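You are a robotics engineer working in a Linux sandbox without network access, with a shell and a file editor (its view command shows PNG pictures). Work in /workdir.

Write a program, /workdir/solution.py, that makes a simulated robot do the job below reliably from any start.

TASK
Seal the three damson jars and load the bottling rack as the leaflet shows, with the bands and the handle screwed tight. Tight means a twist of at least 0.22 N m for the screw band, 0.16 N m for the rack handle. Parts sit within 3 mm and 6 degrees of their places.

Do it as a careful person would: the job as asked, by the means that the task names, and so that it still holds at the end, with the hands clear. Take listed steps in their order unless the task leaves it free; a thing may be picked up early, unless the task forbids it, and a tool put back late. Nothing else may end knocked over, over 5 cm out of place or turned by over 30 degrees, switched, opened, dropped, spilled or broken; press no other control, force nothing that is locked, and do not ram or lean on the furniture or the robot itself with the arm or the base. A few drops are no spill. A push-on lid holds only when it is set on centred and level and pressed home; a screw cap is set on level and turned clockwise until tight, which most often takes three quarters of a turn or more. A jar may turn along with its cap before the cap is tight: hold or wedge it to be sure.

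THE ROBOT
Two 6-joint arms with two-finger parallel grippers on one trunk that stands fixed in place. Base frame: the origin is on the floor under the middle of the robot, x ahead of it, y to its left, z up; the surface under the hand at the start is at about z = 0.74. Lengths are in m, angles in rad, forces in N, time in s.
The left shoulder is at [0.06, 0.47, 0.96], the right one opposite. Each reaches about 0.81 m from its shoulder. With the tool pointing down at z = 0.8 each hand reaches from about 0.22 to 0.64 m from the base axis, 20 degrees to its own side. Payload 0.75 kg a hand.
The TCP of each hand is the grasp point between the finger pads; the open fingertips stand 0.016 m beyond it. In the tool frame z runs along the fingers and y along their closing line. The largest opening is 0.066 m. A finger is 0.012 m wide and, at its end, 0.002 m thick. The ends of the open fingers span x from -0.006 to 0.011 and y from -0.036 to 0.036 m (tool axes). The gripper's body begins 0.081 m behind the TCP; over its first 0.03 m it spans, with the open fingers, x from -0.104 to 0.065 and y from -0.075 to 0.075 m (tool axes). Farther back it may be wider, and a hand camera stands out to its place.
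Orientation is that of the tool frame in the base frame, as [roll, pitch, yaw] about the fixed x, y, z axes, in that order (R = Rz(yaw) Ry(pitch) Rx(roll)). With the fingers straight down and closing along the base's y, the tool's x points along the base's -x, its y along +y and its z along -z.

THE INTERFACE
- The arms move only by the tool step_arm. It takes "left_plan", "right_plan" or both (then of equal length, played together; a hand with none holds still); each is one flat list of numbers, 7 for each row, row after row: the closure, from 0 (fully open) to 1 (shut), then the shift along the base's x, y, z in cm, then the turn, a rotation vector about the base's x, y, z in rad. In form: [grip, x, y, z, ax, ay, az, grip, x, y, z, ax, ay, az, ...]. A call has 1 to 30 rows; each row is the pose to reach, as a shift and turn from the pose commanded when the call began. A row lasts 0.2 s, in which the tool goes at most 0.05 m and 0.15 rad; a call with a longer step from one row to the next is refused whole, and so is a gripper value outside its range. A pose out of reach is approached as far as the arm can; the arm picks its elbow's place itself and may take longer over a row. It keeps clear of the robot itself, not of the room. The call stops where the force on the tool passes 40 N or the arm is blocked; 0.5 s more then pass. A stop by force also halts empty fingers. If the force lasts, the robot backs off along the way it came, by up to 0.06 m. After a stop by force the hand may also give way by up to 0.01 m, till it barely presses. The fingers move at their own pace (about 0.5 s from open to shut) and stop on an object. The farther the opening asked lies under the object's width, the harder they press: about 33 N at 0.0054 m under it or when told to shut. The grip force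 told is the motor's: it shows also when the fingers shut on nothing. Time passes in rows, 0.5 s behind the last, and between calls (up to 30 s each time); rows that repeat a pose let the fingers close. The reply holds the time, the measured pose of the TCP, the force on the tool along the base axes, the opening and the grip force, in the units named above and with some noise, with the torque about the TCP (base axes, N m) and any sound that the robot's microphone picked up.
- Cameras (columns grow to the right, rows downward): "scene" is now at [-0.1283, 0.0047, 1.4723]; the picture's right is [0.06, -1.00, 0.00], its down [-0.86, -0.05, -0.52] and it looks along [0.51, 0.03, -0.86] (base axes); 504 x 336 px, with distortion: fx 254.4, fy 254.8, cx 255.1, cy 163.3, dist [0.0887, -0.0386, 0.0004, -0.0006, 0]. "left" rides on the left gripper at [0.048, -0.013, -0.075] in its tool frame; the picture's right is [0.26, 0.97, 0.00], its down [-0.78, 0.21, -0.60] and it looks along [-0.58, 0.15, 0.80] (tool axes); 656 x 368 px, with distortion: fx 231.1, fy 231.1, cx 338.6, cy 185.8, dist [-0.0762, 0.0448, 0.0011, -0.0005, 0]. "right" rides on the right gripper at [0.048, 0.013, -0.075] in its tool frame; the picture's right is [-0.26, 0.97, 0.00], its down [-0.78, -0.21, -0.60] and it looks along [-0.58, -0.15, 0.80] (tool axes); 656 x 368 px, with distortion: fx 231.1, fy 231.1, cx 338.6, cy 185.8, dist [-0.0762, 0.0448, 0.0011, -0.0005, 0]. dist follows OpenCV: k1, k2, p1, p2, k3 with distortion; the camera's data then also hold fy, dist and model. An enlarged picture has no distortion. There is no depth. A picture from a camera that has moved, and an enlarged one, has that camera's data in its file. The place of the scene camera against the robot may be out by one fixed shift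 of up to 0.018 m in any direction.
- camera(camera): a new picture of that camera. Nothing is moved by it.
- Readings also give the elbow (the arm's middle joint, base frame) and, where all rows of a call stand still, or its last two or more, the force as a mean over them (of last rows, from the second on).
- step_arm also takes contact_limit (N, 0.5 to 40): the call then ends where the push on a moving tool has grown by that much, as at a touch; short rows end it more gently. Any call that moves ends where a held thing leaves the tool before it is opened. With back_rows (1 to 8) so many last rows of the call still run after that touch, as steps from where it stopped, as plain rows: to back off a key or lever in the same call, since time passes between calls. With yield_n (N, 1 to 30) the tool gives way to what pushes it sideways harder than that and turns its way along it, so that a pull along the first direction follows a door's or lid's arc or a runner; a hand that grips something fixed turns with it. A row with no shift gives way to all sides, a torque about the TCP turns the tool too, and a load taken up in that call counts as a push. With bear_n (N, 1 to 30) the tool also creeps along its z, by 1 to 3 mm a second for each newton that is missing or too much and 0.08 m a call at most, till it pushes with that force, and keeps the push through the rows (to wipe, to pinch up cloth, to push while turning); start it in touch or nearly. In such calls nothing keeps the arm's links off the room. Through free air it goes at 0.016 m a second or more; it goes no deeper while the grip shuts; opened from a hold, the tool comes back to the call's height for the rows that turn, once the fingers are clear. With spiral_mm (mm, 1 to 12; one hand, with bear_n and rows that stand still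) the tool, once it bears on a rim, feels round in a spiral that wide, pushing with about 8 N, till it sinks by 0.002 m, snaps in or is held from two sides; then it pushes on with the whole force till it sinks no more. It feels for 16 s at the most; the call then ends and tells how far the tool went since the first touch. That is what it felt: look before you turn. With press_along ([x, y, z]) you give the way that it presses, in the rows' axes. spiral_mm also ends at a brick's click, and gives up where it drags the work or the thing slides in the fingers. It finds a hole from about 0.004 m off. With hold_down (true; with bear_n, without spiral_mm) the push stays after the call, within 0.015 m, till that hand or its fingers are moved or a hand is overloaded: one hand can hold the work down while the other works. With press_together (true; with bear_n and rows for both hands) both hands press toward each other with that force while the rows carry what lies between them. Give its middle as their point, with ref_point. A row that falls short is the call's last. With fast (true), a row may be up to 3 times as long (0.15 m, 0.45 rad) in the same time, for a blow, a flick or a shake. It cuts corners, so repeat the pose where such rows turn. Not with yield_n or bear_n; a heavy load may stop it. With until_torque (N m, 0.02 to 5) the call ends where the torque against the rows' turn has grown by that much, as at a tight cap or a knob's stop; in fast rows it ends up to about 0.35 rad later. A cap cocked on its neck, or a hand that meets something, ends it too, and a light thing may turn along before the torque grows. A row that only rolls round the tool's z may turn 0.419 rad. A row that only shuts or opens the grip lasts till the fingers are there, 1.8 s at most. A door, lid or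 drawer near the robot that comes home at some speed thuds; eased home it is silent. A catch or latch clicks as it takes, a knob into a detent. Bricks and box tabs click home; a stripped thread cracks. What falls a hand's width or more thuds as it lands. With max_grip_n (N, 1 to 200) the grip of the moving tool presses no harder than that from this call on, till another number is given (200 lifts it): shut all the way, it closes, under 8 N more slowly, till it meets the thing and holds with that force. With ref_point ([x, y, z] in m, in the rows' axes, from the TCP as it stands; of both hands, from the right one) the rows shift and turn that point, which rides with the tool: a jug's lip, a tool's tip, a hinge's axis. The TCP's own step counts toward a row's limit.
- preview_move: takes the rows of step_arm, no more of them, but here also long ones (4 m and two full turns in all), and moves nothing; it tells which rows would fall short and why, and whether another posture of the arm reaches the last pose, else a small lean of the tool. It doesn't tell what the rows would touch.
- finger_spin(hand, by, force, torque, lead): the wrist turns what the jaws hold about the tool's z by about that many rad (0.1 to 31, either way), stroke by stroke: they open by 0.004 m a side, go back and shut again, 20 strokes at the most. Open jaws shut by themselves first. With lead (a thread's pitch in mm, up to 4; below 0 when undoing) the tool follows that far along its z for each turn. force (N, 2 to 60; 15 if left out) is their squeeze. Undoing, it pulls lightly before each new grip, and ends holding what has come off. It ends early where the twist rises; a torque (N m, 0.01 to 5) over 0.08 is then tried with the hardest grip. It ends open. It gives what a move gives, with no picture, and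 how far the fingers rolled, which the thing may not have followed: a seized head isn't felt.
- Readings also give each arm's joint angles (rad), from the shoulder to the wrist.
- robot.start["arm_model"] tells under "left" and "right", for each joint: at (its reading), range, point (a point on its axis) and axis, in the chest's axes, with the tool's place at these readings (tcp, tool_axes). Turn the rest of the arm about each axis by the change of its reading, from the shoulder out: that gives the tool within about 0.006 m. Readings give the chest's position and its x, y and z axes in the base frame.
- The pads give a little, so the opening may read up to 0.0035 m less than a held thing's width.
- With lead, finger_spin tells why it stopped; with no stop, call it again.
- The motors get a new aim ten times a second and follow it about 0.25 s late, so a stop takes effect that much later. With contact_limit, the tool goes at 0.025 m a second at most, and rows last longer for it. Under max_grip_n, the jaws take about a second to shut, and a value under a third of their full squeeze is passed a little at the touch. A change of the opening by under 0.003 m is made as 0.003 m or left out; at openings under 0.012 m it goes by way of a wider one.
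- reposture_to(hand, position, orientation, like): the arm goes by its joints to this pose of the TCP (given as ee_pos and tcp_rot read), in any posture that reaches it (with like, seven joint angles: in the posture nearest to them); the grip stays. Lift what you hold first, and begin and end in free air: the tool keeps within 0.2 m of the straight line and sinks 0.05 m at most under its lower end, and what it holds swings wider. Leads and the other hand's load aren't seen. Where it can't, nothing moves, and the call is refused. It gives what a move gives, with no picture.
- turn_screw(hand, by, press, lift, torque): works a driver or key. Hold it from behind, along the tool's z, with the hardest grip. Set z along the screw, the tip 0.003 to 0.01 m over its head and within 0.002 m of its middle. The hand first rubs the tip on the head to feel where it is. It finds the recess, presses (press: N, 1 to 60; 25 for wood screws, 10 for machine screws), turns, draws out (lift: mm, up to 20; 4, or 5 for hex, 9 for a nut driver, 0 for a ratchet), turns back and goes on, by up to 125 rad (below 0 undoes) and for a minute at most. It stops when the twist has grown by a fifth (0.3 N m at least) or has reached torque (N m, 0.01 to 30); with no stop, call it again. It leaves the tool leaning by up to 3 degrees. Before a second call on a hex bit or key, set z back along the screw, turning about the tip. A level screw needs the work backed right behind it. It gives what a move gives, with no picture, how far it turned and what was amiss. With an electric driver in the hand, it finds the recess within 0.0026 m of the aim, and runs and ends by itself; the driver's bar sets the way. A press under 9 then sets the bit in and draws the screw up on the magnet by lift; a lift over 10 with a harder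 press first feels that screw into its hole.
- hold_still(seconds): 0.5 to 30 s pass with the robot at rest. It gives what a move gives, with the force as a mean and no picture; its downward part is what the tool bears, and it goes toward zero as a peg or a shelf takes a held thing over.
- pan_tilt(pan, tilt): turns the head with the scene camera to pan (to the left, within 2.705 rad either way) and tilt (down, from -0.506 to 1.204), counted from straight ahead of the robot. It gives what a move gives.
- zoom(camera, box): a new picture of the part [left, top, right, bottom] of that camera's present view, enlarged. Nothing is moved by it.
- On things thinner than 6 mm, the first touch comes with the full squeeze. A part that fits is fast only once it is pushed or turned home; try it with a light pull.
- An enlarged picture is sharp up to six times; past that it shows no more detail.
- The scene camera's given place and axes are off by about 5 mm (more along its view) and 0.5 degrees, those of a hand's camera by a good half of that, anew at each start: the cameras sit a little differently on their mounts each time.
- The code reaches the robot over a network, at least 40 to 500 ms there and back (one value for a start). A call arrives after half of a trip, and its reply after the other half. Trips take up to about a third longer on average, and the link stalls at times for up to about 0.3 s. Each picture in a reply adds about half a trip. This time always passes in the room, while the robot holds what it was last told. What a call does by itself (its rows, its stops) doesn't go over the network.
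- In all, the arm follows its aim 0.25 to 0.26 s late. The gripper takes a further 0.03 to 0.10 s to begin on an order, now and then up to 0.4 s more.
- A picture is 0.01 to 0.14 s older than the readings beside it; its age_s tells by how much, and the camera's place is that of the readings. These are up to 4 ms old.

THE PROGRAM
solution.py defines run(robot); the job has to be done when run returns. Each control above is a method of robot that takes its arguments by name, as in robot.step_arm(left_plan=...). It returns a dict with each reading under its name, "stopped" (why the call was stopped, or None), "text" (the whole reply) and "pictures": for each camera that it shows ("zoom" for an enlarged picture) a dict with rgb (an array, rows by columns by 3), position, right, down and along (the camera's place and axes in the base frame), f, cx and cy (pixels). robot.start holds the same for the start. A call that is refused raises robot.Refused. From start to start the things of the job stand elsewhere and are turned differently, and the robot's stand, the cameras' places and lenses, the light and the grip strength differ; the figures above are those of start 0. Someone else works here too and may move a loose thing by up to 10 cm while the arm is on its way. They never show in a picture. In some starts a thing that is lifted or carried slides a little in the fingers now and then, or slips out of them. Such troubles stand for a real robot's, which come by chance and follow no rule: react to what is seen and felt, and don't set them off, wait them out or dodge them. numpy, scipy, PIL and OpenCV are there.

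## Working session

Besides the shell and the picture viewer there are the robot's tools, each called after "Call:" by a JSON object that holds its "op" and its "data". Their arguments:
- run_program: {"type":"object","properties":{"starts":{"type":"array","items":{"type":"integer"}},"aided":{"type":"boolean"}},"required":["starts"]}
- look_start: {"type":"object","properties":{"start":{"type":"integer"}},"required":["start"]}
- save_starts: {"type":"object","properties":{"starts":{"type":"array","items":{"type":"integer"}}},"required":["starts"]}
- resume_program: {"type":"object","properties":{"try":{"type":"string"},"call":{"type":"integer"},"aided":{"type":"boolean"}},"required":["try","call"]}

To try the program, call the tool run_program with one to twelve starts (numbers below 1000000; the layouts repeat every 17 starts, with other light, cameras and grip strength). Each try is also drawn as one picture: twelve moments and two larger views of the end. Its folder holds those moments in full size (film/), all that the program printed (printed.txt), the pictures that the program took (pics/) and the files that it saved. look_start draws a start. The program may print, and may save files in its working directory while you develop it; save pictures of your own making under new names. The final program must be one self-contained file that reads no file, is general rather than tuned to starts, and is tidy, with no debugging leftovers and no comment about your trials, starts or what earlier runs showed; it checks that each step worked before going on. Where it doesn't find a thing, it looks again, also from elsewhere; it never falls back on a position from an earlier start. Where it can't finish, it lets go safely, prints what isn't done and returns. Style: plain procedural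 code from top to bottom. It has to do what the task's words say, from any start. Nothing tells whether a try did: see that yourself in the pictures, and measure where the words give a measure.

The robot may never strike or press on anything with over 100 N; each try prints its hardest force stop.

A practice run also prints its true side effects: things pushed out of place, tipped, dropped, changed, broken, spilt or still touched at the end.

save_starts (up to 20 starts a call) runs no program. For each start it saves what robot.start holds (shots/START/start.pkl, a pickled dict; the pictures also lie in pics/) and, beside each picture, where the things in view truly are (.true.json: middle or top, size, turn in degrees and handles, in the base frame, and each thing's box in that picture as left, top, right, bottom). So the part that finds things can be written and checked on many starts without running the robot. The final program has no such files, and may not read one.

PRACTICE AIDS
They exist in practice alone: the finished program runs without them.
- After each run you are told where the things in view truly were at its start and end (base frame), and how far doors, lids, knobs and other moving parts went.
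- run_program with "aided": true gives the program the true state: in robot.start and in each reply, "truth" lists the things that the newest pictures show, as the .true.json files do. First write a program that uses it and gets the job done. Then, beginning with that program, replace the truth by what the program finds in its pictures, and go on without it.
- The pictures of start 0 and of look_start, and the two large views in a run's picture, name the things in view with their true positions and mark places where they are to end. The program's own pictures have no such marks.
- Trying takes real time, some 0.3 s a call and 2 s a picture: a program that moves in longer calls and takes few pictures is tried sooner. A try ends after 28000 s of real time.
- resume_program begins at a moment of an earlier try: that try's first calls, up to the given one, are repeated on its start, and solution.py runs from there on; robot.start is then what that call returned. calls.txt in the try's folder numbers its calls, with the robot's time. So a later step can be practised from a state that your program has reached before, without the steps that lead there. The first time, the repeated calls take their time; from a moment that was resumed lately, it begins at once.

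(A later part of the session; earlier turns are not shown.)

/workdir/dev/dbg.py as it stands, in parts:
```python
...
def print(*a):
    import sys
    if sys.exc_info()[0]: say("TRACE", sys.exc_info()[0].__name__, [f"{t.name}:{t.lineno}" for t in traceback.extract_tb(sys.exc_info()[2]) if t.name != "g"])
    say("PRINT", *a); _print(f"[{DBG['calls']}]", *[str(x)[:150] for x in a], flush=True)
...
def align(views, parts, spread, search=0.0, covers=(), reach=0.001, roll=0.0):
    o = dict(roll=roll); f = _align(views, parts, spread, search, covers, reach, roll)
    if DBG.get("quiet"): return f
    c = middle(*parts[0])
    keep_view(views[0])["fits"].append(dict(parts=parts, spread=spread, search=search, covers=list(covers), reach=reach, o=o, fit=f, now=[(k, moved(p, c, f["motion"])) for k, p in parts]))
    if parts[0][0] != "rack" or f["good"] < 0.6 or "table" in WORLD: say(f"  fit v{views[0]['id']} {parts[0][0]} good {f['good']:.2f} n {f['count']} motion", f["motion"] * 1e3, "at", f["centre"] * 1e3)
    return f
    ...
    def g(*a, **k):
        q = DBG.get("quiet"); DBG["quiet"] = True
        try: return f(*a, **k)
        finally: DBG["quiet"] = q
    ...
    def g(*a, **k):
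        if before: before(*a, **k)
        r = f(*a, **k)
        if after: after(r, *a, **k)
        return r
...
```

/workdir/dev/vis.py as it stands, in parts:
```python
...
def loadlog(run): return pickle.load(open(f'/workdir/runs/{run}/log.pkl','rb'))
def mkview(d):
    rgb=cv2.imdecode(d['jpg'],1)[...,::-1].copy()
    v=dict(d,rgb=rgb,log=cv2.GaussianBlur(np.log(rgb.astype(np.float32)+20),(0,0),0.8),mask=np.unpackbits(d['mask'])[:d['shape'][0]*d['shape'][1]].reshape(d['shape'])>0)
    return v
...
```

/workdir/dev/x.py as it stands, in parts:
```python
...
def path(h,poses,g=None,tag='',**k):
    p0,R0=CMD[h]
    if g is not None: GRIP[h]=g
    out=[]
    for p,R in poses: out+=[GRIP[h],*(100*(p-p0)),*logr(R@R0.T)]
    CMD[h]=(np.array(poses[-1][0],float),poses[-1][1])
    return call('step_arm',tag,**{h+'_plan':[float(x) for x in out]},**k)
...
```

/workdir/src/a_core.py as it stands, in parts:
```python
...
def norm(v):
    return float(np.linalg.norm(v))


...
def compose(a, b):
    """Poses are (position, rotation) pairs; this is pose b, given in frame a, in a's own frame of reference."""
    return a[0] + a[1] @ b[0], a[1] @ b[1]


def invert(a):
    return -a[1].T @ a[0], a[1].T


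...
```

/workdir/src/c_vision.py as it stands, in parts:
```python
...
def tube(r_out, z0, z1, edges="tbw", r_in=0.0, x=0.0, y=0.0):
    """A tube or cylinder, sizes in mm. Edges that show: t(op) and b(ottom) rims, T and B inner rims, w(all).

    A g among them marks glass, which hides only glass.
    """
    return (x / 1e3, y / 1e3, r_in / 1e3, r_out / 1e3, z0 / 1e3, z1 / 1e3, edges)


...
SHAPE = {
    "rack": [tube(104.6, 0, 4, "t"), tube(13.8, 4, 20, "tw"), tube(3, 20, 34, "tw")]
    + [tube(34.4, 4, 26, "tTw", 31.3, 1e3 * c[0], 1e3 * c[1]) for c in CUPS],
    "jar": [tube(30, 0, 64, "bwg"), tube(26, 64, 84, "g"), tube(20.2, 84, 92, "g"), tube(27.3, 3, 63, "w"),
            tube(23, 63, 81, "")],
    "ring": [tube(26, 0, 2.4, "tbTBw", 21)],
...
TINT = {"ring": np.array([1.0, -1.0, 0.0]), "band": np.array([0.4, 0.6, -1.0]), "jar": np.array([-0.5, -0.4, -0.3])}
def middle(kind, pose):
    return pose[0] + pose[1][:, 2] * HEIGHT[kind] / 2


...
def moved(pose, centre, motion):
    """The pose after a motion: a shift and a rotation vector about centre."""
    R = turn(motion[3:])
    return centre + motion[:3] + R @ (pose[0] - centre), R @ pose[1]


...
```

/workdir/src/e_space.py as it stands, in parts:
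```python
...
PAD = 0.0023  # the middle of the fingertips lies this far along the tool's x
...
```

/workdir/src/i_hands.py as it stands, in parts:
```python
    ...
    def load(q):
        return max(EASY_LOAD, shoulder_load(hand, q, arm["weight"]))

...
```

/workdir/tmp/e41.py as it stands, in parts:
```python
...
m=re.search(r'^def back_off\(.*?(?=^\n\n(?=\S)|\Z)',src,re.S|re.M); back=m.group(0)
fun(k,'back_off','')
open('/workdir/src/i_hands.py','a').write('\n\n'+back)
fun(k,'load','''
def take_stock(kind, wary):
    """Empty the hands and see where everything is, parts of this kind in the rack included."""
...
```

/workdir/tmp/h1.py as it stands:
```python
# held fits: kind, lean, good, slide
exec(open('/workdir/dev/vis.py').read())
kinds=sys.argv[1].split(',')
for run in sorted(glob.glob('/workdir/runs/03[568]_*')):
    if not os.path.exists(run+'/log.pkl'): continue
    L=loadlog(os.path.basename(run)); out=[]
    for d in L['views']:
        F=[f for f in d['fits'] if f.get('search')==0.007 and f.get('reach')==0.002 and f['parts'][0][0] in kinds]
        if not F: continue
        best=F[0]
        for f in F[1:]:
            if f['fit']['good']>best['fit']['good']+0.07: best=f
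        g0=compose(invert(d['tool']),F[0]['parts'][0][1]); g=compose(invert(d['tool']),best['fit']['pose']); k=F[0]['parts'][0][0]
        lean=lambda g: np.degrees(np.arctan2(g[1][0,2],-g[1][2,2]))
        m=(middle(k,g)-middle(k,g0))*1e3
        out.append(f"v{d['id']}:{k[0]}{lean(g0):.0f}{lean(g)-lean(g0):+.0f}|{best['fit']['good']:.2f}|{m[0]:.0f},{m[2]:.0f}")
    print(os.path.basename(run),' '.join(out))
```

View /workdir/tmp/a.png

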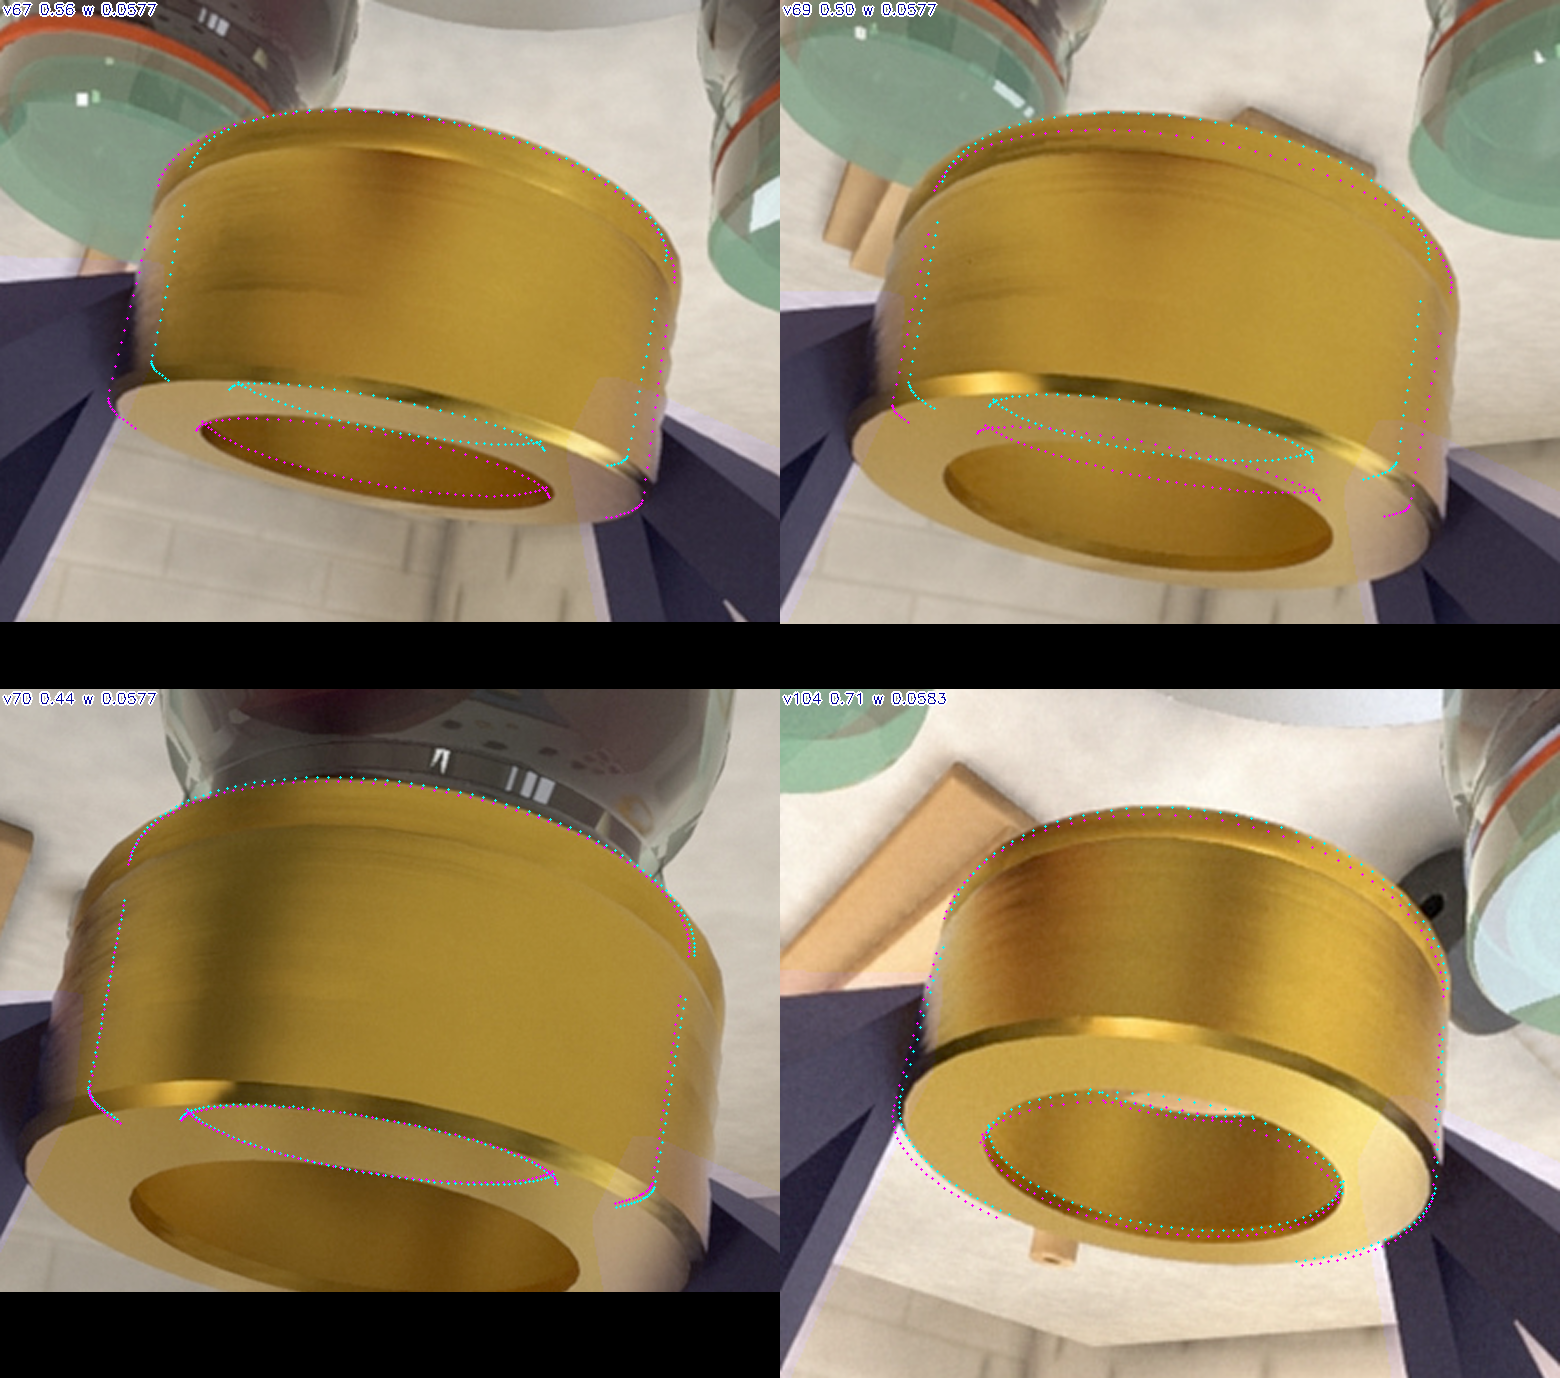

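```bash
cd /workdir && cat > tmp/h3.py <<'E'
# collect held views into a pickle
exec(open('/workdir/dev/vis.py').read())
out=[]
for run in sorted(glob.glob('/workdir/runs/03[568]_*')):
    if not os.path.exists(run+'/log.pkl'): continue
    L=loadlog(os.path.basename(run))
    for d in L['views']:
        F=[f for f in d['fits'] if f.get('search')==0.007 and f.get('reach')==0.002 and f['parts'][0][0] in ('band','lid','ring','handle','thermometer') and list(f['spread'])==[0.003]*3+[0.06]*3]
        if not F: continue
        best=F[0]
        for f in F[1:]:
            if f['fit']['good']>best['fit']['good']+0.07: best=f
        out.append(dict(run=os.path.basename(run)[-3:],d=dict(d,fits=[]),kind=F[0]['parts'][0][0],prior=F[0]['parts'][0][1],covers=F[0]['covers'],best=best['fit']['pose'],good=best['fit']['good']))
pickle.dump(out,open('/workdir/tmp/held.pkl','wb')); print(len(out),{k:sum(o['kind']==k for o in out) for k in SHAPE})
E
python3 tmp/h3.py
cat > tmp/h4.py <<'E'
exec(open('/workdir/dev/vis.py').read())
H=[h for h in pickle.load(open('/workdir/tmp/held.pkl','rb')) if h['kind']=='band']
lean=lambda g: -np.degrees(np.arctan2(g[1][0,2],-g[1][2,2]))
sel=[h for h in H if (h['run'],h['d']['id']) in [('150',67),('150',87),('150',101),('132',71),('132',72),('117',121),('148',104),('148',116),('143',91),('134',98),('134',100),('133',71),('137',151),('140',101),('144',77),('125',150)]]
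T=dict(TINT); S=list(SHAPE['band'])
for h in sel:
    v=mkview(h['d']); g0=compose(invert(v['tool']),h['prior']); s=f"{h['run']} v{v['id']} l{lean(g0):.0f}"
    for mode in range(3):
        TINT.clear(); TINT.update(T); SHAPE['band']=list(S)
        if mode: del TINT['band']
        if mode==2: SHAPE['band']=[S[0],S[1],tube(28.4,21.6,23.7,"tTB",20)]
        for search in (0,0.007):
            f=align([v],[('band',h['prior'])],[0.003]*3+[0.06]*3,search,h['covers'],0.002); g=compose(invert(v['tool']),f['pose']); m=(middle('band',g)-middle('band',g0))*1e3
            s+=f" {'|' if not search else ''}{f['good']:.2f} {m[0]:4.1f},{m[1]:4.1f},{m[2]:4.1f},{lean(g)-lean(g0):3.0f}"
    print(s)
E
python3 tmp/h4.py
```

```text
368 {'rack': 0, 'jar': 0, 'ring': 40, 'lid': 85, 'band': 140, 'handle': 66, 'thermometer': 37}
125 v150 l-53 |0.85  0.8,-0.3,-3.3,  9 0.85  0.8,-0.3,-3.3,  9 |0.94  0.7,-0.4,-3.2,  9 0.93  0.7,-0.4,-3.2,  9 |0.85  0.9,-0.3,-3.4,  9 0.86  0.9,-0.3,-3.4,  9
132 v71 l44 |0.48  0.7, 0.2,-0.2,  1 0.46  0.1, 2.7, 9.1,  4 |0.81  0.8, 0.3,-0.8,  0 0.76  0.7, 0.3,-0.5,  0 |0.79  0.6, 0.3,-0.4, -0 0.79  0.6, 0.3,-0.4, -0
132 v72 l44 |0.65  1.0, 0.3,-1.4,  1 0.65  1.0, 0.3,-1.4,  1 |0.83  0.7, 0.4,-0.7, -0 0.83  0.8, 0.4,-0.7, -0 |0.84  0.7, 0.4,-0.6, -0 0.84  0.8, 0.4,-0.6, -0
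133 v71 l55 |0.98  0.3, 0.4,-1.8,  1 0.98  0.3, 0.4,-1.8,  1 |0.67  0.3, 0.9,-0.6,  2 0.87  0.4, 0.3,-2.2,  1 |0.89 -0.7, 1.6,-0.4, -1 0.89 -0.7, 1.6,-0.4, -1
134 v98 l0 |0.67  0.8, 0.3,-1.3, -1 0.66  0.8, 0.3,-1.3, -1 |0.66  0.3, 0.0,-1.5,  2 0.84  1.0, 0.1,-1.8, -0 |0.85  0.9, 0.1,-1.8, -0 0.85  0.9, 0.1,-1.8, -0
134 v100 l-1 |0.61  1.8,-0.6,-6.0,  0 0.61  1.8,-0.6,-6.0,  0 |0.67  1.4,-0.4,-6.3,  2 0.74  1.9,-0.7,-6.2,  0 |0.74  1.8,-0.7,-6.3,  0 0.75  1.8,-0.7,-6.3,  0
137 v151 l12 |0.61 -0.2, 0.2,-0.2,  0 0.62 -0.2, 0.2,-0.2,  0 |0.67  0.4, 0.2,-0.6, -0 0.67  0.4, 0.2,-0.6, -0 |0.69  0.3, 0.2,-0.8,  0 0.69  0.3, 0.2,-0.8,  0
140 v101 l0 |0.64 -0.1, 0.3, 0.0,  0 0.63 -0.1, 0.3, 0.0,  0 |0.78 -0.1, 0.2,-0.1,  0 0.78 -0.1, 0.2,-0.1,  0 |0.78 -0.1, 0.2,-0.1,  0 0.79 -0.1, 0.2,-0.1,  0
143 v91 l-0 |0.56 -0.0, 0.4, 0.2, -1 0.56 -0.0, 0.4, 0.2, -1 |0.71  0.1, 0.3,-0.2, -0 0.72  0.1, 0.3,-0.2, -0 |0.76  0.0, 0.3,-0.2, -0 0.76  0.0, 0.3,-0.2, -0
144 v77 l24 |0.81  1.9, 0.4,-0.2, -1 0.81  1.9, 0.4,-0.2, -1 |0.67  2.0, 0.5,-1.0,  1 0.80  2.0, 0.4,-0.4, -1 |0.80  2.1, 0.4,-0.5, -1 0.81  2.1, 0.4,-0.5, -1
148 v104 l35 |0.71  0.5, 0.5, 0.9, -0 0.72  0.5, 0.5, 0.9, -0 |0.72  1.0, 0.3, 0.1,  1 0.78  0.5, 0.4, 1.3, -1 |0.76  0.6, 0.3, 1.2, -1 0.76  0.6, 0.3, 1.2, -1
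148 v116 l11 |0.60  1.0, 0.5, 0.2, -1 0.60  1.0, 0.6, 0.2, -1 |0.64  0.9, 0.6,-0.4,  1 0.69  1.3, 0.3,-0.4, -0 |0.73  1.3, 0.3,-0.4, -0 0.73  1.3, 0.3,-0.5, -0
150 v67 l46 |0.59  0.3, 0.4,-0.2,  0 0.58  0.7, 1.9,10.3,  6 |0.86  0.2, 0.4, 0.3, -0 0.85  0.2, 0.4, 0.3, -0 |0.82  0.1, 0.4, 0.5, -1 0.83  0.1, 0.4, 0.6, -1
150 v87 l24 |0.80 -0.5, 0.3, 0.0, -1 0.81 -0.5, 0.3, 0.0, -1 |0.81 -0.4, 0.3,-0.1, -1 0.81 -0.4, 0.3,-0.1, -1 |0.86 -0.3, 0.3,-0.0, -1 0.85 -0.3, 0.3,-0.1, -1
150 v101 l-1 |0.56 -0.0, 0.3, 0.2, -0 0.56 -0.0, 0.3, 0.2, -0 |0.60  0.2, 0.1,-0.1, -0 0.60  0.2, 0.1,-0.1, -0 |0.63  0.1, 0.2,-0.1, -0 0.63  0.1, 0.2,-0.1, -0
```

```bash
cd /workdir && cat > tmp/h5.py <<'E'
exec(open('/workdir/dev/vis.py').read())
import time
H=[h for h in pickle.load(open('/workdir/tmp/held.pkl','rb')) if h['kind']=='band']
lean=lambda g: -np.degrees(np.arctan2(g[1][0,2],-g[1][2,2]))
T=dict(TINT); S=list(SHAPE['band'])
def held(v,pose,covers):
    p,R=v['tool']; best={'good':-1.}; G=[]
    for swung in (0.0, 0.15, -0.15, 0.3, -0.3, 0.45, -0.45):
        trial = moved(pose, p + R @ [PAD,0,0.008], np.r_[0, 0, 0, swung * R[:, 1]])
        fit = align([v], [('band', trial)], [0.003] * 3 + [0.06] * 3, 0.007, covers, 0.002); G.append(round(fit['good'],2))
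        best = fit if fit["good"] > best["good"] + 0.07 else best
        if best["good"] > 0.65: break
    return best,G
rows=[]
for h in H:
    v=mkview(h['d']); R=[]
    for mode in (0,2):
        TINT.clear(); TINT.update(T); SHAPE['band']=list(S)
        if mode: del TINT['band']; SHAPE['band']=[S[0],S[1],tube(28.4,21.6,23.7,"tTB",20)]
        f,G=held(v,h['prior'],h['covers']); R.append((f,G,compose(invert(v['tool']),f['pose'])))
    g0=compose(invert(v['tool']),h['prior']); m=(middle('band',R[1][2])-middle('band',R[0][2]))*1e3; dl=lean(R[1][2])-lean(R[0][2])
    rows.append((R[0][0]['good'],R[1][0]['good'],*m,dl))
    if norm(m)>1.2 or abs(dl)>2 or R[1][0]['good']<0.62: print(h['run'],v['id'],f"l{lean(g0):.0f}",R[0][1],R[1][1],m.round(1),round(dl), 'moved',((middle('band',R[1][2])-middle('band',g0))*1e3).round(1), round(lean(R[1][2])-lean(g0)))
rows=np.array(rows); print(np.percentile(rows,[5,25,50,75,95],axis=0))
E
time python3 tmp/h5.py
```

```text
124 74 l11 [0.69] [0.66] [-0.3  0.2 -0.5] 2 moved [ 0.7 -0.  -1.6] -8
125 146 l-66 [0.58, 0.62, 0.6, 0.64, 0.31, 0.37, 0.32] [0.49, 0.8] [ 0. -1. -9.] 6 moved [ 0.  -0.5 -2.3] 12
132 71 l44 [0.46, 0.62, 0.42, 0.61, 0.26, 0.41, 0.21] [0.79] [ -0.1  -0.9 -11.7] -8 moved [ 0.6  0.3 -0.4] 0
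133 71 l55 [0.98] [0.89] [-1.   1.2  1.4] -2 moved [-0.7  1.6 -0.4] -1
133 72 l54 [0.98] [0.9] [-0.9  1.1  1.4] -2 moved [-0.4  1.   2. ] 0
133 73 l54 [0.99] [0.9] [-0.9  1.1  1.5] -1 moved [-0.4  1.   2. ] 0
133 74 l54 [0.98] [0.89] [-0.9  1.2  1.5] -1 moved [-0.4  1.   2. ] 0
133 75 l54 [0.99] [0.9] [-0.8  1.2  1.6] -1 moved [-0.3  1.   2.1] 0
133 76 l54 [0.99] [0.91] [-0.7  0.9  1.4] -1 moved [-0.2  0.8  1.8] 0
133 77 l54 [0.98] [0.9] [-0.9  1.2  1.4] -2 moved [-0.6  1.   1.6] 0
133 78 l54 [0.99] [0.87] [-1.   1.1  1.4] -2 moved [-0.4  1.   2. ] 0
133 79 l54 [0.99] [0.9] [-1.   1.2  1.5] -2 moved [-0.4  1.1  2.1] 0
133 80 l54 [0.98] [0.91] [-0.9  1.1  1.6] -1 moved [-0.4  1.   2.1] 0
133 81 l54 [0.98] [0.89] [-0.8  1.1  1.6] -1 moved [-0.3  0.9  2. ] 0
133 82 l54 [0.98] [0.92] [-0.6  0.8  1.5] -1 moved [-0.2  0.6  1.8] 0
133 83 l54 [0.99] [0.92] [-0.6  0.9  1.5] -1 moved [-0.2  0.8  1.8] 0
133 84 l54 [1.0] [0.83] [-1.2  1.2  0.8] -3 moved [-0.9  1.   1. ] -1
133 85 l54 [0.79] [0.79] [-1.2  0.4 -0.7] -4 moved [0.  0.4 1. ] 0
133 127 l24 [0.33, 0.23, 0.34, 0.27, 0.37, 0.23, 0.49] [0.32, 0.35, 0.35, 0.36, 0.42, 0.36, 0.41] [-1.1  1.   0.8] 20 moved [-1.5  1.5  3.8] -18
150 67 l46 [0.58, 0.59, 0.44, 0.58, 0.22, 0.34, 0.22] [0.83] [-0.7 -1.5 -9.7] -7 moved [0.1 0.4 0.6] -1
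150 68 l52 [0.57, 0.59, 0.58, 0.38, 0.36, 0.29, 0.24] [0.45, 0.62, 0.54, 0.57, 0.49, 0.37, 0.31] [2.7 0.8 2. ] 9 moved [2.6 0.3 1.6] 9
150 69 l52 [0.54, 0.52, 0.44, 0.5, 0.4, 0.29, 0.26] [0.39, 0.46, 0.52, 0.38, 0.5, 0.4, 0.31] [ -3.5  -1.6 -15.1] -8 moved [-3.3 -1.5 -7.9] -9
150 70 l51 [0.48, 0.48, 0.41, 0.49, 0.37, 0.3, 0.35] [0.37, 0.51, 0.49, 0.54, 0.38, 0.44, 0.33] [ 4.4 -2.4  1.3] 13 moved [ 4.7 -2.6  0.6] 13
[[ 0.58  0.72 -0.94 -0.25 -0.84 -1.53]
 [ 0.68  0.77 -0.02 -0.15 -0.41 -0.19]
 [ 0.74  0.81  0.09 -0.08 -0.2   0.04]
 [ 0.81  0.85  0.21 -0.02  0.18  0.22]
 [ 0.98  0.9   0.39  1.14  1.48  0.85]]
real	1m9.863s
user	2m4.116s
sys	0m2.364s
```

```bash
cd /workdir && cat > tmp/h6.py <<'E'
exec(open('/workdir/dev/vis.py').read())
T=dict(TINT); S=list(SHAPE['band']); rows={}
for run in sorted(glob.glob('/workdir/runs/038_*')):
    L=loadlog(os.path.basename(run))
    for d in L['views']:
        F=[f for f in d['fits'] if f['parts'][0][0]=='band' and f.get('search') in (0.02,0.004,0.007) and f.get('reach')==0.001 and 'hand' in d]
        if not F: continue
        f0=F[0]; v=mkview(d); R=[]
        for mode in (0,2):
            TINT.clear(); TINT.update(T); SHAPE['band']=list(S)
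            if mode: del TINT['band']; SHAPE['band']=[S[0],S[1],tube(28.4,21.6,23.7,"tTB",20)]
            R.append(align([v],f0['parts'],f0['spread'],f0['search'],f0['covers'],f0['reach']))
        m=(R[1]['centre']-R[0]['centre'])*1e3; key=(f0['search'],f0['parts'][0][1][0][2]>0.8)
        rows.setdefault(key,[]).append((R[0]['good'],R[1]['good'],*m))
        if norm(m)>1.5 or R[1]['good']<0.55: print(run[-3:],d['id'],key,round(R[0]['good'],2),round(R[1]['good'],2),m.round(1))
for k,r in rows.items(): print(k,len(r)); print(np.percentile(r,[5,50,95],axis=0))
E
time python3 tmp/h6.py
```

```text
150 71 (0.007, np.True_) 0.14 0.48 [  0.6  -0.2 -12.6]
150 99 (0.02, np.False_) 0.6 0.52 [-0.   0.1  0.2]
(0.02, np.False_) 18
[[ 0.6   0.6  -0.61 -0.55  0.11]
 [ 0.69  0.7  -0.15 -0.02  0.41]
 [ 0.8   0.81  0.17  0.61  0.81]]
(0.004, np.False_) 18
[[ 0.64  0.69 -0.48 -0.41 -0.13]
 [ 0.71  0.76 -0.07 -0.07  0.2 ]
 [ 0.85  0.82  0.07  0.37  0.54]]
(0.007, np.True_) 37
[[ 0.67  0.74 -0.42 -0.18 -0.34]
 [ 0.8   0.84 -0.07  0.05  0.15]
 [ 0.89  0.9   0.16  0.34  0.41]]
(0.02, np.True_) 56
[[ 0.72  0.78 -0.19 -0.2  -0.31]
 [ 0.82  0.85  0.01 -0.03  0.13]
 [ 0.91  0.9   0.16  0.09  0.35]]
(0.004, np.True_) 56
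[[ 0.75  0.82 -0.18 -0.23 -0.09]
 [ 0.83  0.88  0.06 -0.04  0.09]
 [ 0.91  0.92  0.17  0.06  0.25]]
real	0m39.471s
user	1m14.966s
sys	0m1.049s
```

```bash
cd /workdir && python3 tmp/h1.py ring,lid | cut -c1-700; python3 tmp/h1.py handle,thermometer | cut -c1-500
```

```text
035_start102 v38:r-24+1|0.64|-2,1 v42:r-12-0|0.70|-1,1 v46:r-24+0|0.70|-2,1 v50:l-1+1|0.93|-1,-0 v54:l-24+0|0.93|-0,0 v62:l-23+0|0.96|1,-0
035_start103 v46:r-24-1|0.90|-3,4 v50:r-24-1|0.88|-3,4 v66:r-12-1|0.92|-1,3 v70:l-24+0|0.95|-0,-0 v74:l-12-0|0.92|-1,-0 v82:l-24+0|0.95|-1,-0 v84:l-24+0|0.96|-0,0 v88:l-35-0|0.91|-0,-1 v89:l-35-2|0.97|0,-0 v91:l-37+0|0.98|-0,-0 v95:l24+1|0.97|0,-0 v96:l25+0|0.95|-0,0
035_start106 v38:r-24+0|0.96|-2,-0 v42:r-12+0|0.74|-0,0 v58:r-35-1|0.71|-4,5 v68:l-35+0|0.90|-0,0 v70:l-35+2|0.97|1,-0 v74:l-24+0|0.97|1,-1 v75:l-24+0|0.97|-0,-0 v76:l-24-0|0.97|0,-0 v77:l-24+0|0.97|-0,0 v78:l-24+1|0.97|0,-0 v79:l-23+0|0.97|-0,0 v80:l-23+0|0.97|0,-0 v81:l-22+1|0.98|0,-0 v82:l-22+0|0.97|-0,0 v83:l-22+1|0.98|0,-0 v87:l-12-0|0.96|0,5 v88:l-12+0|0.97|-0,-0 v89:l-12+1|0.91|-0,0 v90:l-11+0|0.93|-0,-0 v91:l-10+0|0.93|-0,0 v92:l-10+0|0.93|0,-0 v93:l-10+1|0.92|-0,-0 v94:l-9-1|0.95|0,-0 v95:l-10+0|0.94|-0,0 v96:l-10+0|0.96|0,-0 v97:l-10+0|0.97|-0,-0 v98:l-10+0|0.95|-0,0 v99:l-10+0|0.95|-0,-0 v100:l-9+0|0.94|0,-0 v105:l-12+0|0.98|1,0 v107:l-11-0|0.95|0,-0 v111:l0+1|0.93|0,0
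035_start110 
035_start111 v43:r-35+1|0.71|-3,1 v47:r-12-1|0.82|-1,0 v51:r-24-1|0.73|-2,6 v67:l-45+0|0.97|-0,0 v74:l-24+4|0.87|-0,1 v76:l-20-0|0.88|0,-0 v80:l0+1|0.93|0,-0 v82:l1-0|0.89|0,0 v86:l12+0|0.95|1,0 v87:l13-1|0.92|-0,0 v88:l12-1|0.94|-0,-0 v89:l11+1|0.88|0,0 v90:l11-1|0.94|0,-0 v91:l10-5|0.94|0,-0 v92:l6-1|0.96|0,-0 v93:l5-0|0.95|0,-0 v94:l4-0|0.96|0,-0 v96:l4-0|0.94|-0,0 v100:l24+1|0.99|0,0 v101:l25+0|0.99|0,-0 v103:l25-0|1.00|-0,0 v113:l-12+1|0.91|1,3 v114:l-11+0|0.90|-0,0 v118:l-35+0|0.94|-0,0 v119:l-35-0|0.93|0,-0
035_start113 v58:r-45+0|0.85|-1,1 v62:r-24+0|0.68|-1,1 v66:r-35+0|0.71|-1,0 v140:l-12+1|0.93|-0,1 v144:l-24+2|0.88|2,3 v158:l-12+0|0.86|1,0 v159:l-12-1|0.85|0,-0 v160:l-13+1|0.87|-0,0 v161:l-12-0|0.87|-0,-0 v162:l-13-1|0.83|-0,-0 v163:l-13+0|0.85|-0,-0 v164:l-13+0|0.87|-0,-0 v165:l-13+0|0.84|0,-0 v166:l-13-1|0.84|-0,-0 v167:l-14-3|0.83|-0,-0 v168:l-17-2|0.83|0,-0 v182:l-19+0|0.94|0,-0 v186:l1+10|0.76|-0,2 v194:l-24+0|0.91|-1,0 v196:l-24-0|0.98|0,-0 v200:l-0+0|0.95|0,0 v201:l0-6|0.94|-0,0 v203:l-6-0|0.98|0,-0 v207:l-12-0|0.91|-1,3 v208:l-12-0|0.89|-0,0
035_start117 v38:r-24-1|0.58|-2,1 v42:r-12+2|0.79|-2,1 v53:r-24-0|0.67|-2,1 v57:l-24+0|0.88|-1,0 v61:l-24+0|0.94|-1,0 v63:l-24+0|0.96|-0,0 v67:l-12+0|0.98|-1,-0 v69:l-12-1|0.95|1,-4 v73:l-12+0|0.90|1,-1 v77:l-24+0|0.94|0,-0
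035_start118 v38:r-35+1|0.85|-2,0 v42:r-12+0|0.86|-1,0 v46:r-35+1|0.77|1,2 v50:l-34+1|0.94|-1,-0 v54:l-12+1|0.95|-0,0 v58:l-24+0|0.94|-0,0
036_start121 
036_start124 v40:r-35-0|0.91|-1,1 v46:r-24+2|0.78|-1,2 v50:r-45-4|0.96|-3,-1 v54:l-24+0|0.92|-1,1 v55:l-24-0|0.99|0,-1 v59:l-24+0|0.92|1,1 v60:l-24-0|0.90|0,-0 v61:l-24-4|0.96|0,0 v62:l-28-1|0.98|-0,0 v63:l-29-0|0.94|-0,0 v64:l-29+0|0.99|0,-0 v68:l-12+0|0.93|-0,1 v69:l-12+0|0.97|-0,0
036_start125 v42:r-12+3|0.69|-0,0 v46:r-34+1|0.71|-2,1 v56:r-34-0|0.72|-2,0 v60:l-35-0|0.90|0,-0 v61:l-35+0|0.99|-0,-0 v65:l-12+0|0.88|1,-0 v66:l-12+0|0.91|-0,0 v70:l-24+0|0.91|0,-0 v71:l-24-3|0.92|0,-0
036_start129 v38:r-12+1|0.79|-1,2 v42:r-24-0|0.83|-1,-0 v46:r-35-1|0.89|-2,4 v52:l-45+0|0.96|-0,-0 v53:l-44-0|1.00|0,-0 v57:l-24+0|0.96|-0,0 v58:l-24+0|0.89|-0,-0 v62:l-13+0|0.89|-0,0 v63:l-13+0|0.88|-0,0
036_start132 v44:r-12+0|0.77|0,0 v48:r-35+0|0.75|-3,0 v52:r0+0|0.85|-0,-1 v56:l-25+0|0.96|-1,0 v57:l-24+0|0.95|0,-0 v61:l-35-0|0.95|-0,-1 v62:l-36+0|1.00|0,-0 v66:l0+0|0.95|-0,-0 v67:l0+0|0.93|-0,0
036_start133 v40:r-35-9|0.90|-4,-0 v44:r-12+1|0.83|-0,0 v48:r-36+0|0.82|-3,1 v52:l-12+1|0.91|0,-0 v53:l-12+0|0.91|-0,0 v57:l-35-0|0.95|-0,-0 v58:l-35+1|0.96|-0,-0 v66:l-35+0|0.95|-0,-1 v67:l-35+0|0.99|0,-0
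036_start134 v38:r-24-0|0.58|-2,1 v42:r-12+2|0.68|-2,1 v50:r-25-5|0.67|-3,4 v54:l-24+0|0.97|0,-0 v55:l-24-0|0.95|0,-0 v59:l-12+1|0.95|-0,-0 v60:l-12+0|0.96|-0,-0 v64:l-24-0|0.91|0,-1 v65:l-24-0|0.97|0,-0
036_start135 v38:r-35+0|0.61|-3,1 v42:r-12-2|0.74|-1,1 v46:r-34+1|0.70|-3,1 v50:l-34-0|0.81|1,-1 v51:l-35-1|0.83|-0,0 v52:l-35-1|0.90|0,-0 v56:l-12+1|0.83|0,-0 v57:l-11+1|0.90|-0,-0 v61:l-24+0|0.97|1,-0 v62:l-24-0|0.94|0,-0
038_start137 v64:r-24-1|0.66|-3,7 v74:r-24-1|0.58|-1,1 v80:r-13+0|0.76|-0,0 v84:l-24-0|0.96|0,-0 v85:l-24-0|0.93|-0,-0 v95:l-12+0|0.87|1,-1 v96:l-11-0|0.93|-0,0 v104:l-35-0|0.92|1,-1 v105:l-35+0|0.95|0,-0
038_start138 
038_start139 v42:r-55-0|0.92|-0,1
038_start140 v54:r-24-0|0.88|-1,-1 v66:r-12-1|0.88|-1,0 v74:r-35-0|0.95|-2,0 v78:l-35+0|1.00|-0,-0 v79:l-35-2|1.00|0,-0 v80:l-37-1|0.98|-0,-0 v90:l-12+0|0.91|1,-0 v91:l-12-0|0.88|0,0 v92:l-12+0|0.90|0,-0 v96:l-12+0|0.95|-1,0 v97:l-12-0|0.95|0,-0
038_start143 v38:r-34+1|0.88|-3,1 v42:r-24-2|0.69|-3,7 v48:r-35+0|0.71|-3,2 v52:l-35-0|0.90|-0,-1 v53:l-35+0|0.90|-0,-0 v57:l-24+0|0.91|-1,0 v58:l-24-0|0.98|0,-1 v62:l-35+0|0.92|-0,-0 v63:l-35-0|0.98|0,-0
038_start144 v44:r-12-2|0.94|-1,3 v50:r-12-1|0.97|-1,2 v54:r-0-1|0.92|-1,1 v58:l-24+0|0.99|-0,-0 v59:l-24-0|0.98|-0,-0 v63:l-0+1|0.96|-0,-0 v64:l0-0|0.96|0,-0 v72:l-12+0|0.96|0,-0 v73:l-12-0|0.98|-0,-0
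038_start148 v64:r-0-2|0.81|-1,5 v70:r-0+1|0.92|-1,1 v82:r-0+2|0.67|1,1 v89:l-24+0|0.96|1,-0 v90:l-24+0|0.98|0,-0 v94:l-0+1|0.93|-2,0 v95:l0+2|0.82|1,-1 v99:l-0+1|0.93|-1,0 v100:l1-0|0.92|0,-0
038_start150 v40:r-35-0|0.77|-0,1 v44:r-12+3|0.75|0,2 v48:r-35+1|0.71|-2,1 v52:l-45+4|0.90|5,6 v53:l-41+1|0.66|2,-0 v57:l-12+0|0.97|0,-0 v58:l-12+1|0.92|-0,0 v62:l-35-0|0.91|1,-0 v63:l-35+0|0.99|0,-0
035_start102 v58:t-78-1|0.89|-0,-1 v121:h-45+0|0.74|-0,-0 v125:h-20+0|0.69|0,0 v126:h-20-0|0.75|0,-0 v128:h-20-1|0.75|1,-0 v130:h-21-0|0.78|0,-0 v132:h-21-1|0.76|1,-0 v134:h-22-0|0.59|0,-0 v136:h-22-0|0.63|0,-0 v138:h-22-1|0.77|1,-0 v140:h-23-1|0.71|1,-0 v158:t-78-1|0.95|-1,0 v162:t-35-0|0.81|0,0 v164:t-35-1|0.94|1,-0
035_start103 v78:t-78-2|0.86|-2,1
035_start106 v54:h65-1|0.78|1,-0
035_start110 
035_start111 
035_start113 v261:h-110-3|0.97|3,-5 v265:h-55-0|0.74|2,1 v269:h1-1|0.76|-0,1 v270:h0+0|0.75|-0,-0 v272:h1+0|0.79|0,-0 v274:h1+0|0.81|0,0 v288:t-30+0|0.85|0,1 v290:t-30-0|0.79|0,-1 v292:t-31+1|0.92|-1,1
035_start117 v49:h78+0|0.67|1,-0
035_start118 
036_start121 
036_start124 v118:h-56-3|0.80|2,-0 v122:h-20-1|0.65|-0,0 v123:h-20-0|0.64|0,0 v125:h-21-0|0.61|1,-1 v140:t-78-2|0.78|-1,-0 v144:t-36-0|0.79|1,3 v146:t-36+1|0.84|-1,1
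036_start125 v52:t-90-2|0.77|-1,-0 v163:h-55-1|0.69|0,1 v167:h-10-1|0.71|-0,0 v168:h-10+0|0.75|-0,0 v170:h-10-0|0.73|0,-0 v172:h-11-0|0.75|0,-0 v174:h-11-1|0.72|1,-0 v176:h-11-1|0.78|0,-0 v178:h-12-1|0.78|1,-0 v193:t-77+10|0.72|-5,12 v197:t-35-1|0.86|0,-1 v199:t-37-1|0.93|0,-0
036_start129 v105:h-55-1|0.79|1,1 v109:h-21-1|0.67|-0,0 v110:h-21+0|0.67|-0,0 v112:h-21-0|0.73|0,-0 v127:t-65+1|0.66|0,-1 v131:t-35+1|0.80|-1,1 v133:t-35-0|0.89|0,-0
036_start132 v114:h-109-0|0.84|-1,0 v120:h65+1|0.71|-0,-0 v124:h-10-0|0.68|-1,-0 v125:h-11-1|0.74|0,0 v127:h-11-1|0.71|1,-0 v129:h-12-1|0.68|1,-0 v144:t-78-2|0.84|-1,1 v148:t-35-0|0.80|1,-1 v150:t-35-0|0.99|0,-0
036_start133 v62:h111-1|0.72|1,0
036_start134 v46:h90-0|0.73|0,0 v112:h55-1|0.71|-0,2 v116:h0-1|0.77|-0,1 v117:h-0+0|0.62|0,-1 v119:h-0+0|0.74|0,-1 v121:h-0-0|0.70|0,1 v123:h-0-0|0.60|0,-0 v125:h-0+0|0.70|0,-0 v140:t-129+2|0.91|2,1 v144:t-35+1|0.70|2,3 v146:t-35-0|0.92|0,0
036_start135 v104:h-66+2|0.70|-2,1 v108:h0-0|0.79|1,0 v109:h0-0|0.76|0,-0 v111:h-0+0|0.75|0,0 v113:h-0+0|0.75|-0,0 v115:h-0-0|0.76|0,-0 v117:h-0+0|0.71|0,-0 v119:h-0+0|0.78|-0,0 v134:t-35-0|0.71|0,-1 v136:t-36-1|0.85|1,-0
038_start137 v100:t-78-2|0.90|-0,-0 v190:h-90-2|0.98|3,-3 v194:h65+0|0.67|-0,-1 v198:h-20+0|0.67|0,-1 v199:h-20+0|0.73|-0,-0 v201:h-20-0|0.74|0,-0 v203:h-20-0|0.74|0,-0 v228:t-35+1|0.69|-1,1 v230:t-36-0|0.94|-0,0
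038_start138 
038_start139 v23:t-136-0|0.87|2,1
038_start140 v70:h-65+1|0.82|-1,1 v143:h-65-0|0.72|-1,-1 v147:h0-0|0.85|-0,4 v148:h0-0|0.79|0,-0 v150:h-0-0|0.77|0,0 v169:t-110+0|0.95|-0,0 v173:t-35+0|0.77|-0,0 v175:t-34+1|0.92|-1,1
038_start143 v103:h-90+0|0.97|1,-1 v107:h-55+1|0.78|-1,1 v111:h-10-1|0.69|-1,0 v112:h-11-0|0.73|-0,0 v114:h-11+1|0.72|-1,0 v116:h-9-1|0.71|1,-1 v131:t-65-1|0.82|2,-5 v135:t-35-0|0.75|-1,0 v137:t-36-1|0.96|0,-0
038_start144 v68:t-78-2|0.76|-1,1 v117:h65-0|0.80|1,0 v121:h-20-1|0.63|0,0 v122:h-21+0|0.76|-0,0 v124:h-20-0|0.67|1,-0 v139:t-78+0|0.94|2,-4 v143:t-35-0|0.72|1,-0 v145:t-36-1|0.86|0,0
038_start148 v74:h-89-2|0.84|1,-2 v78:t-65+0|0.74|-1,2 v141:h-90-0|0.83|1,-1 v145:h-65+2|0.74|0,1 v149:h-9-1|0.72|0,0 v150:h-10-0|0.75|0,0 v152:h-10-1|0.66|1,-0 v167:t-78-2|0.86|-1,2 v171:t-35-0|0.80|1,1 v173:t-36+1|0.83|-0,0 v175:t-35-1|0.86|0,-0
038_start150 
```

```bash
cd /workdir && grep -h "PRINT" runs/03[568]_*/debug.txt | sed 's/^\[[0-9]*\] //' | grep -v "PRINT done" | sort | uniq -c | sort -rn; grep "slipped\|REPLY" runs/03[568]_*/debug.txt | cut -c1-200 | head -50
```

```text
     32 PRINT Trying again: the jar is not where it was.
     18 PRINT Trying again: the left arm cannot reach there.
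     10 PRINT Trying again: no band is found.
      9 PRINT Trying again: the right hand has no room there.
      9 PRINT Trying again: the jar cannot be reached.
      7 PRINT Trying again: the left arm has not got where it was sent.
      7 PRINT Trying again: the band cannot be reached.
      6 PRINT Trying again: the band is not in the fingers as it was.
      5 PRINT Trying again: the lid cannot be reached.
      4 PRINT While clearing up: the right hand has no room there.
      4 PRINT While clearing up: the band is not in the fingers as it was.
      4 PRINT Trying again: the left arm was stopped: stopped in row 11 (left hand): the arm was blocked; the commanded pose is now the measured one.
      4 PRINT Trying again: the fingers do not get round the handle.
      2 PRINT Trying again: the ring is not where it was.
      2 PRINT Trying again: the right arm was stopped: stopped in row 7 (right hand): the held thing left the tool; the commanded pose is now the measured one.
      2 PRINT Trying again: the right arm cannot reach there.
      2 PRINT Trying again: the lid does not sit right.
      2 PRINT Trying again: the band is not seen in its place.
      2 PRINT Trying again: the band does not go into its place.
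      2 PRINT Trying again: DRILL thermometer.
      2 PRINT Trying again: DRILL ring.
      2 PRINT Trying again: DRILL lid.
      2 PRINT Trying again: DRILL jar.
      2 PRINT Trying again: DRILL handle.
      2 PRINT Trying again: DRILL band.
      2 PRINT Giving up: no band is found. Not done: band, handle, thermometer.
      1 PRINT Trying again: the right arm was stopped: stopped in row 5 (right hand): the force on the tool passed its limit at 40 N (the readings are from after the stop); the commanded pose is now the measured one.
      1 PRINT Trying again: the right arm was stopped: stopped in row 17 (right hand): the held thing left the tool; the commanded pose is now the measured one.
      1 PRINT Trying again: the right arm was stopped: out of reach.
      1 PRINT Trying again: the right arm has not got where it was sent.
      1 PRINT Trying again: the rack is not where it was.
      1 PRINT Trying again: the lid is not where it was.
      1 PRINT Trying again: the left arm was stopped: stopped in row 7 (left hand): the held thing left the tool; the commanded pose is now the measured one.
      1 PRINT Trying again: the left arm was stopped: out of reach.
      1 PRINT Trying again: the jar is not seen in its place.
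      1 PRINT Trying again: the jar does not go into its place.
      1 PRINT Trying again: the fingers do not get round the lid.
      1 PRINT Trying again: the fingers do not get round the band.
      1 PRINT Trying again: the band is not where it was.
      1 PRINT Trying again: the band has not stayed where it was put.
      1 PRINT Trying again: the band does not sit right.
      1 PRINT Trying again: no lid is found.
      1 PRINT Giving up: the ring is not where it was. Not done: lid, band, handle, thermometer.
      1 PRINT Giving up: the right hand has no room there. Not done: ring, lid, band, handle, thermometer.
      1 PRINT Giving up: the lid cannot be reached. Not done: lid, band, handle, thermometer.
      1 PRINT Giving up: the left arm has not got where it was sent. Not done: jar, ring, lid, band, handle, thermometer.
      1 PRINT Giving up: the jar is not where it was. Not done: jar, ring, lid, band, handle, thermometer.
      1 PRINT Giving up: the jar is not where it was. Not done: band, handle, thermometer.
      1 PRINT Giving up: the jar cannot be reached. Not done: jar, ring, lid, band, handle, thermometer.
      1 PRINT Giving up: the band is not in the fingers as it was. Not done: band, handle, thermometer.
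      1 PRINT Giving up: the band cannot be reached. Not done: band, handle, thermometer.
runs/035_start106/debug.txt:[249] REPLY left hand out of reach, approached as far as the arm can row 3 (row 3: the arm would meet the robot's body; short by 0.016 m and 0.0 rad)
runs/035_start113/debug.txt:[753] REPLY heard thud
runs/038_start148/debug.txt:[622] REPLY right hand out of reach, approached as far as the arm can row 3 (row 3: the arm would meet the robot's body; short by 0.006 m and 0.017 rad)
```

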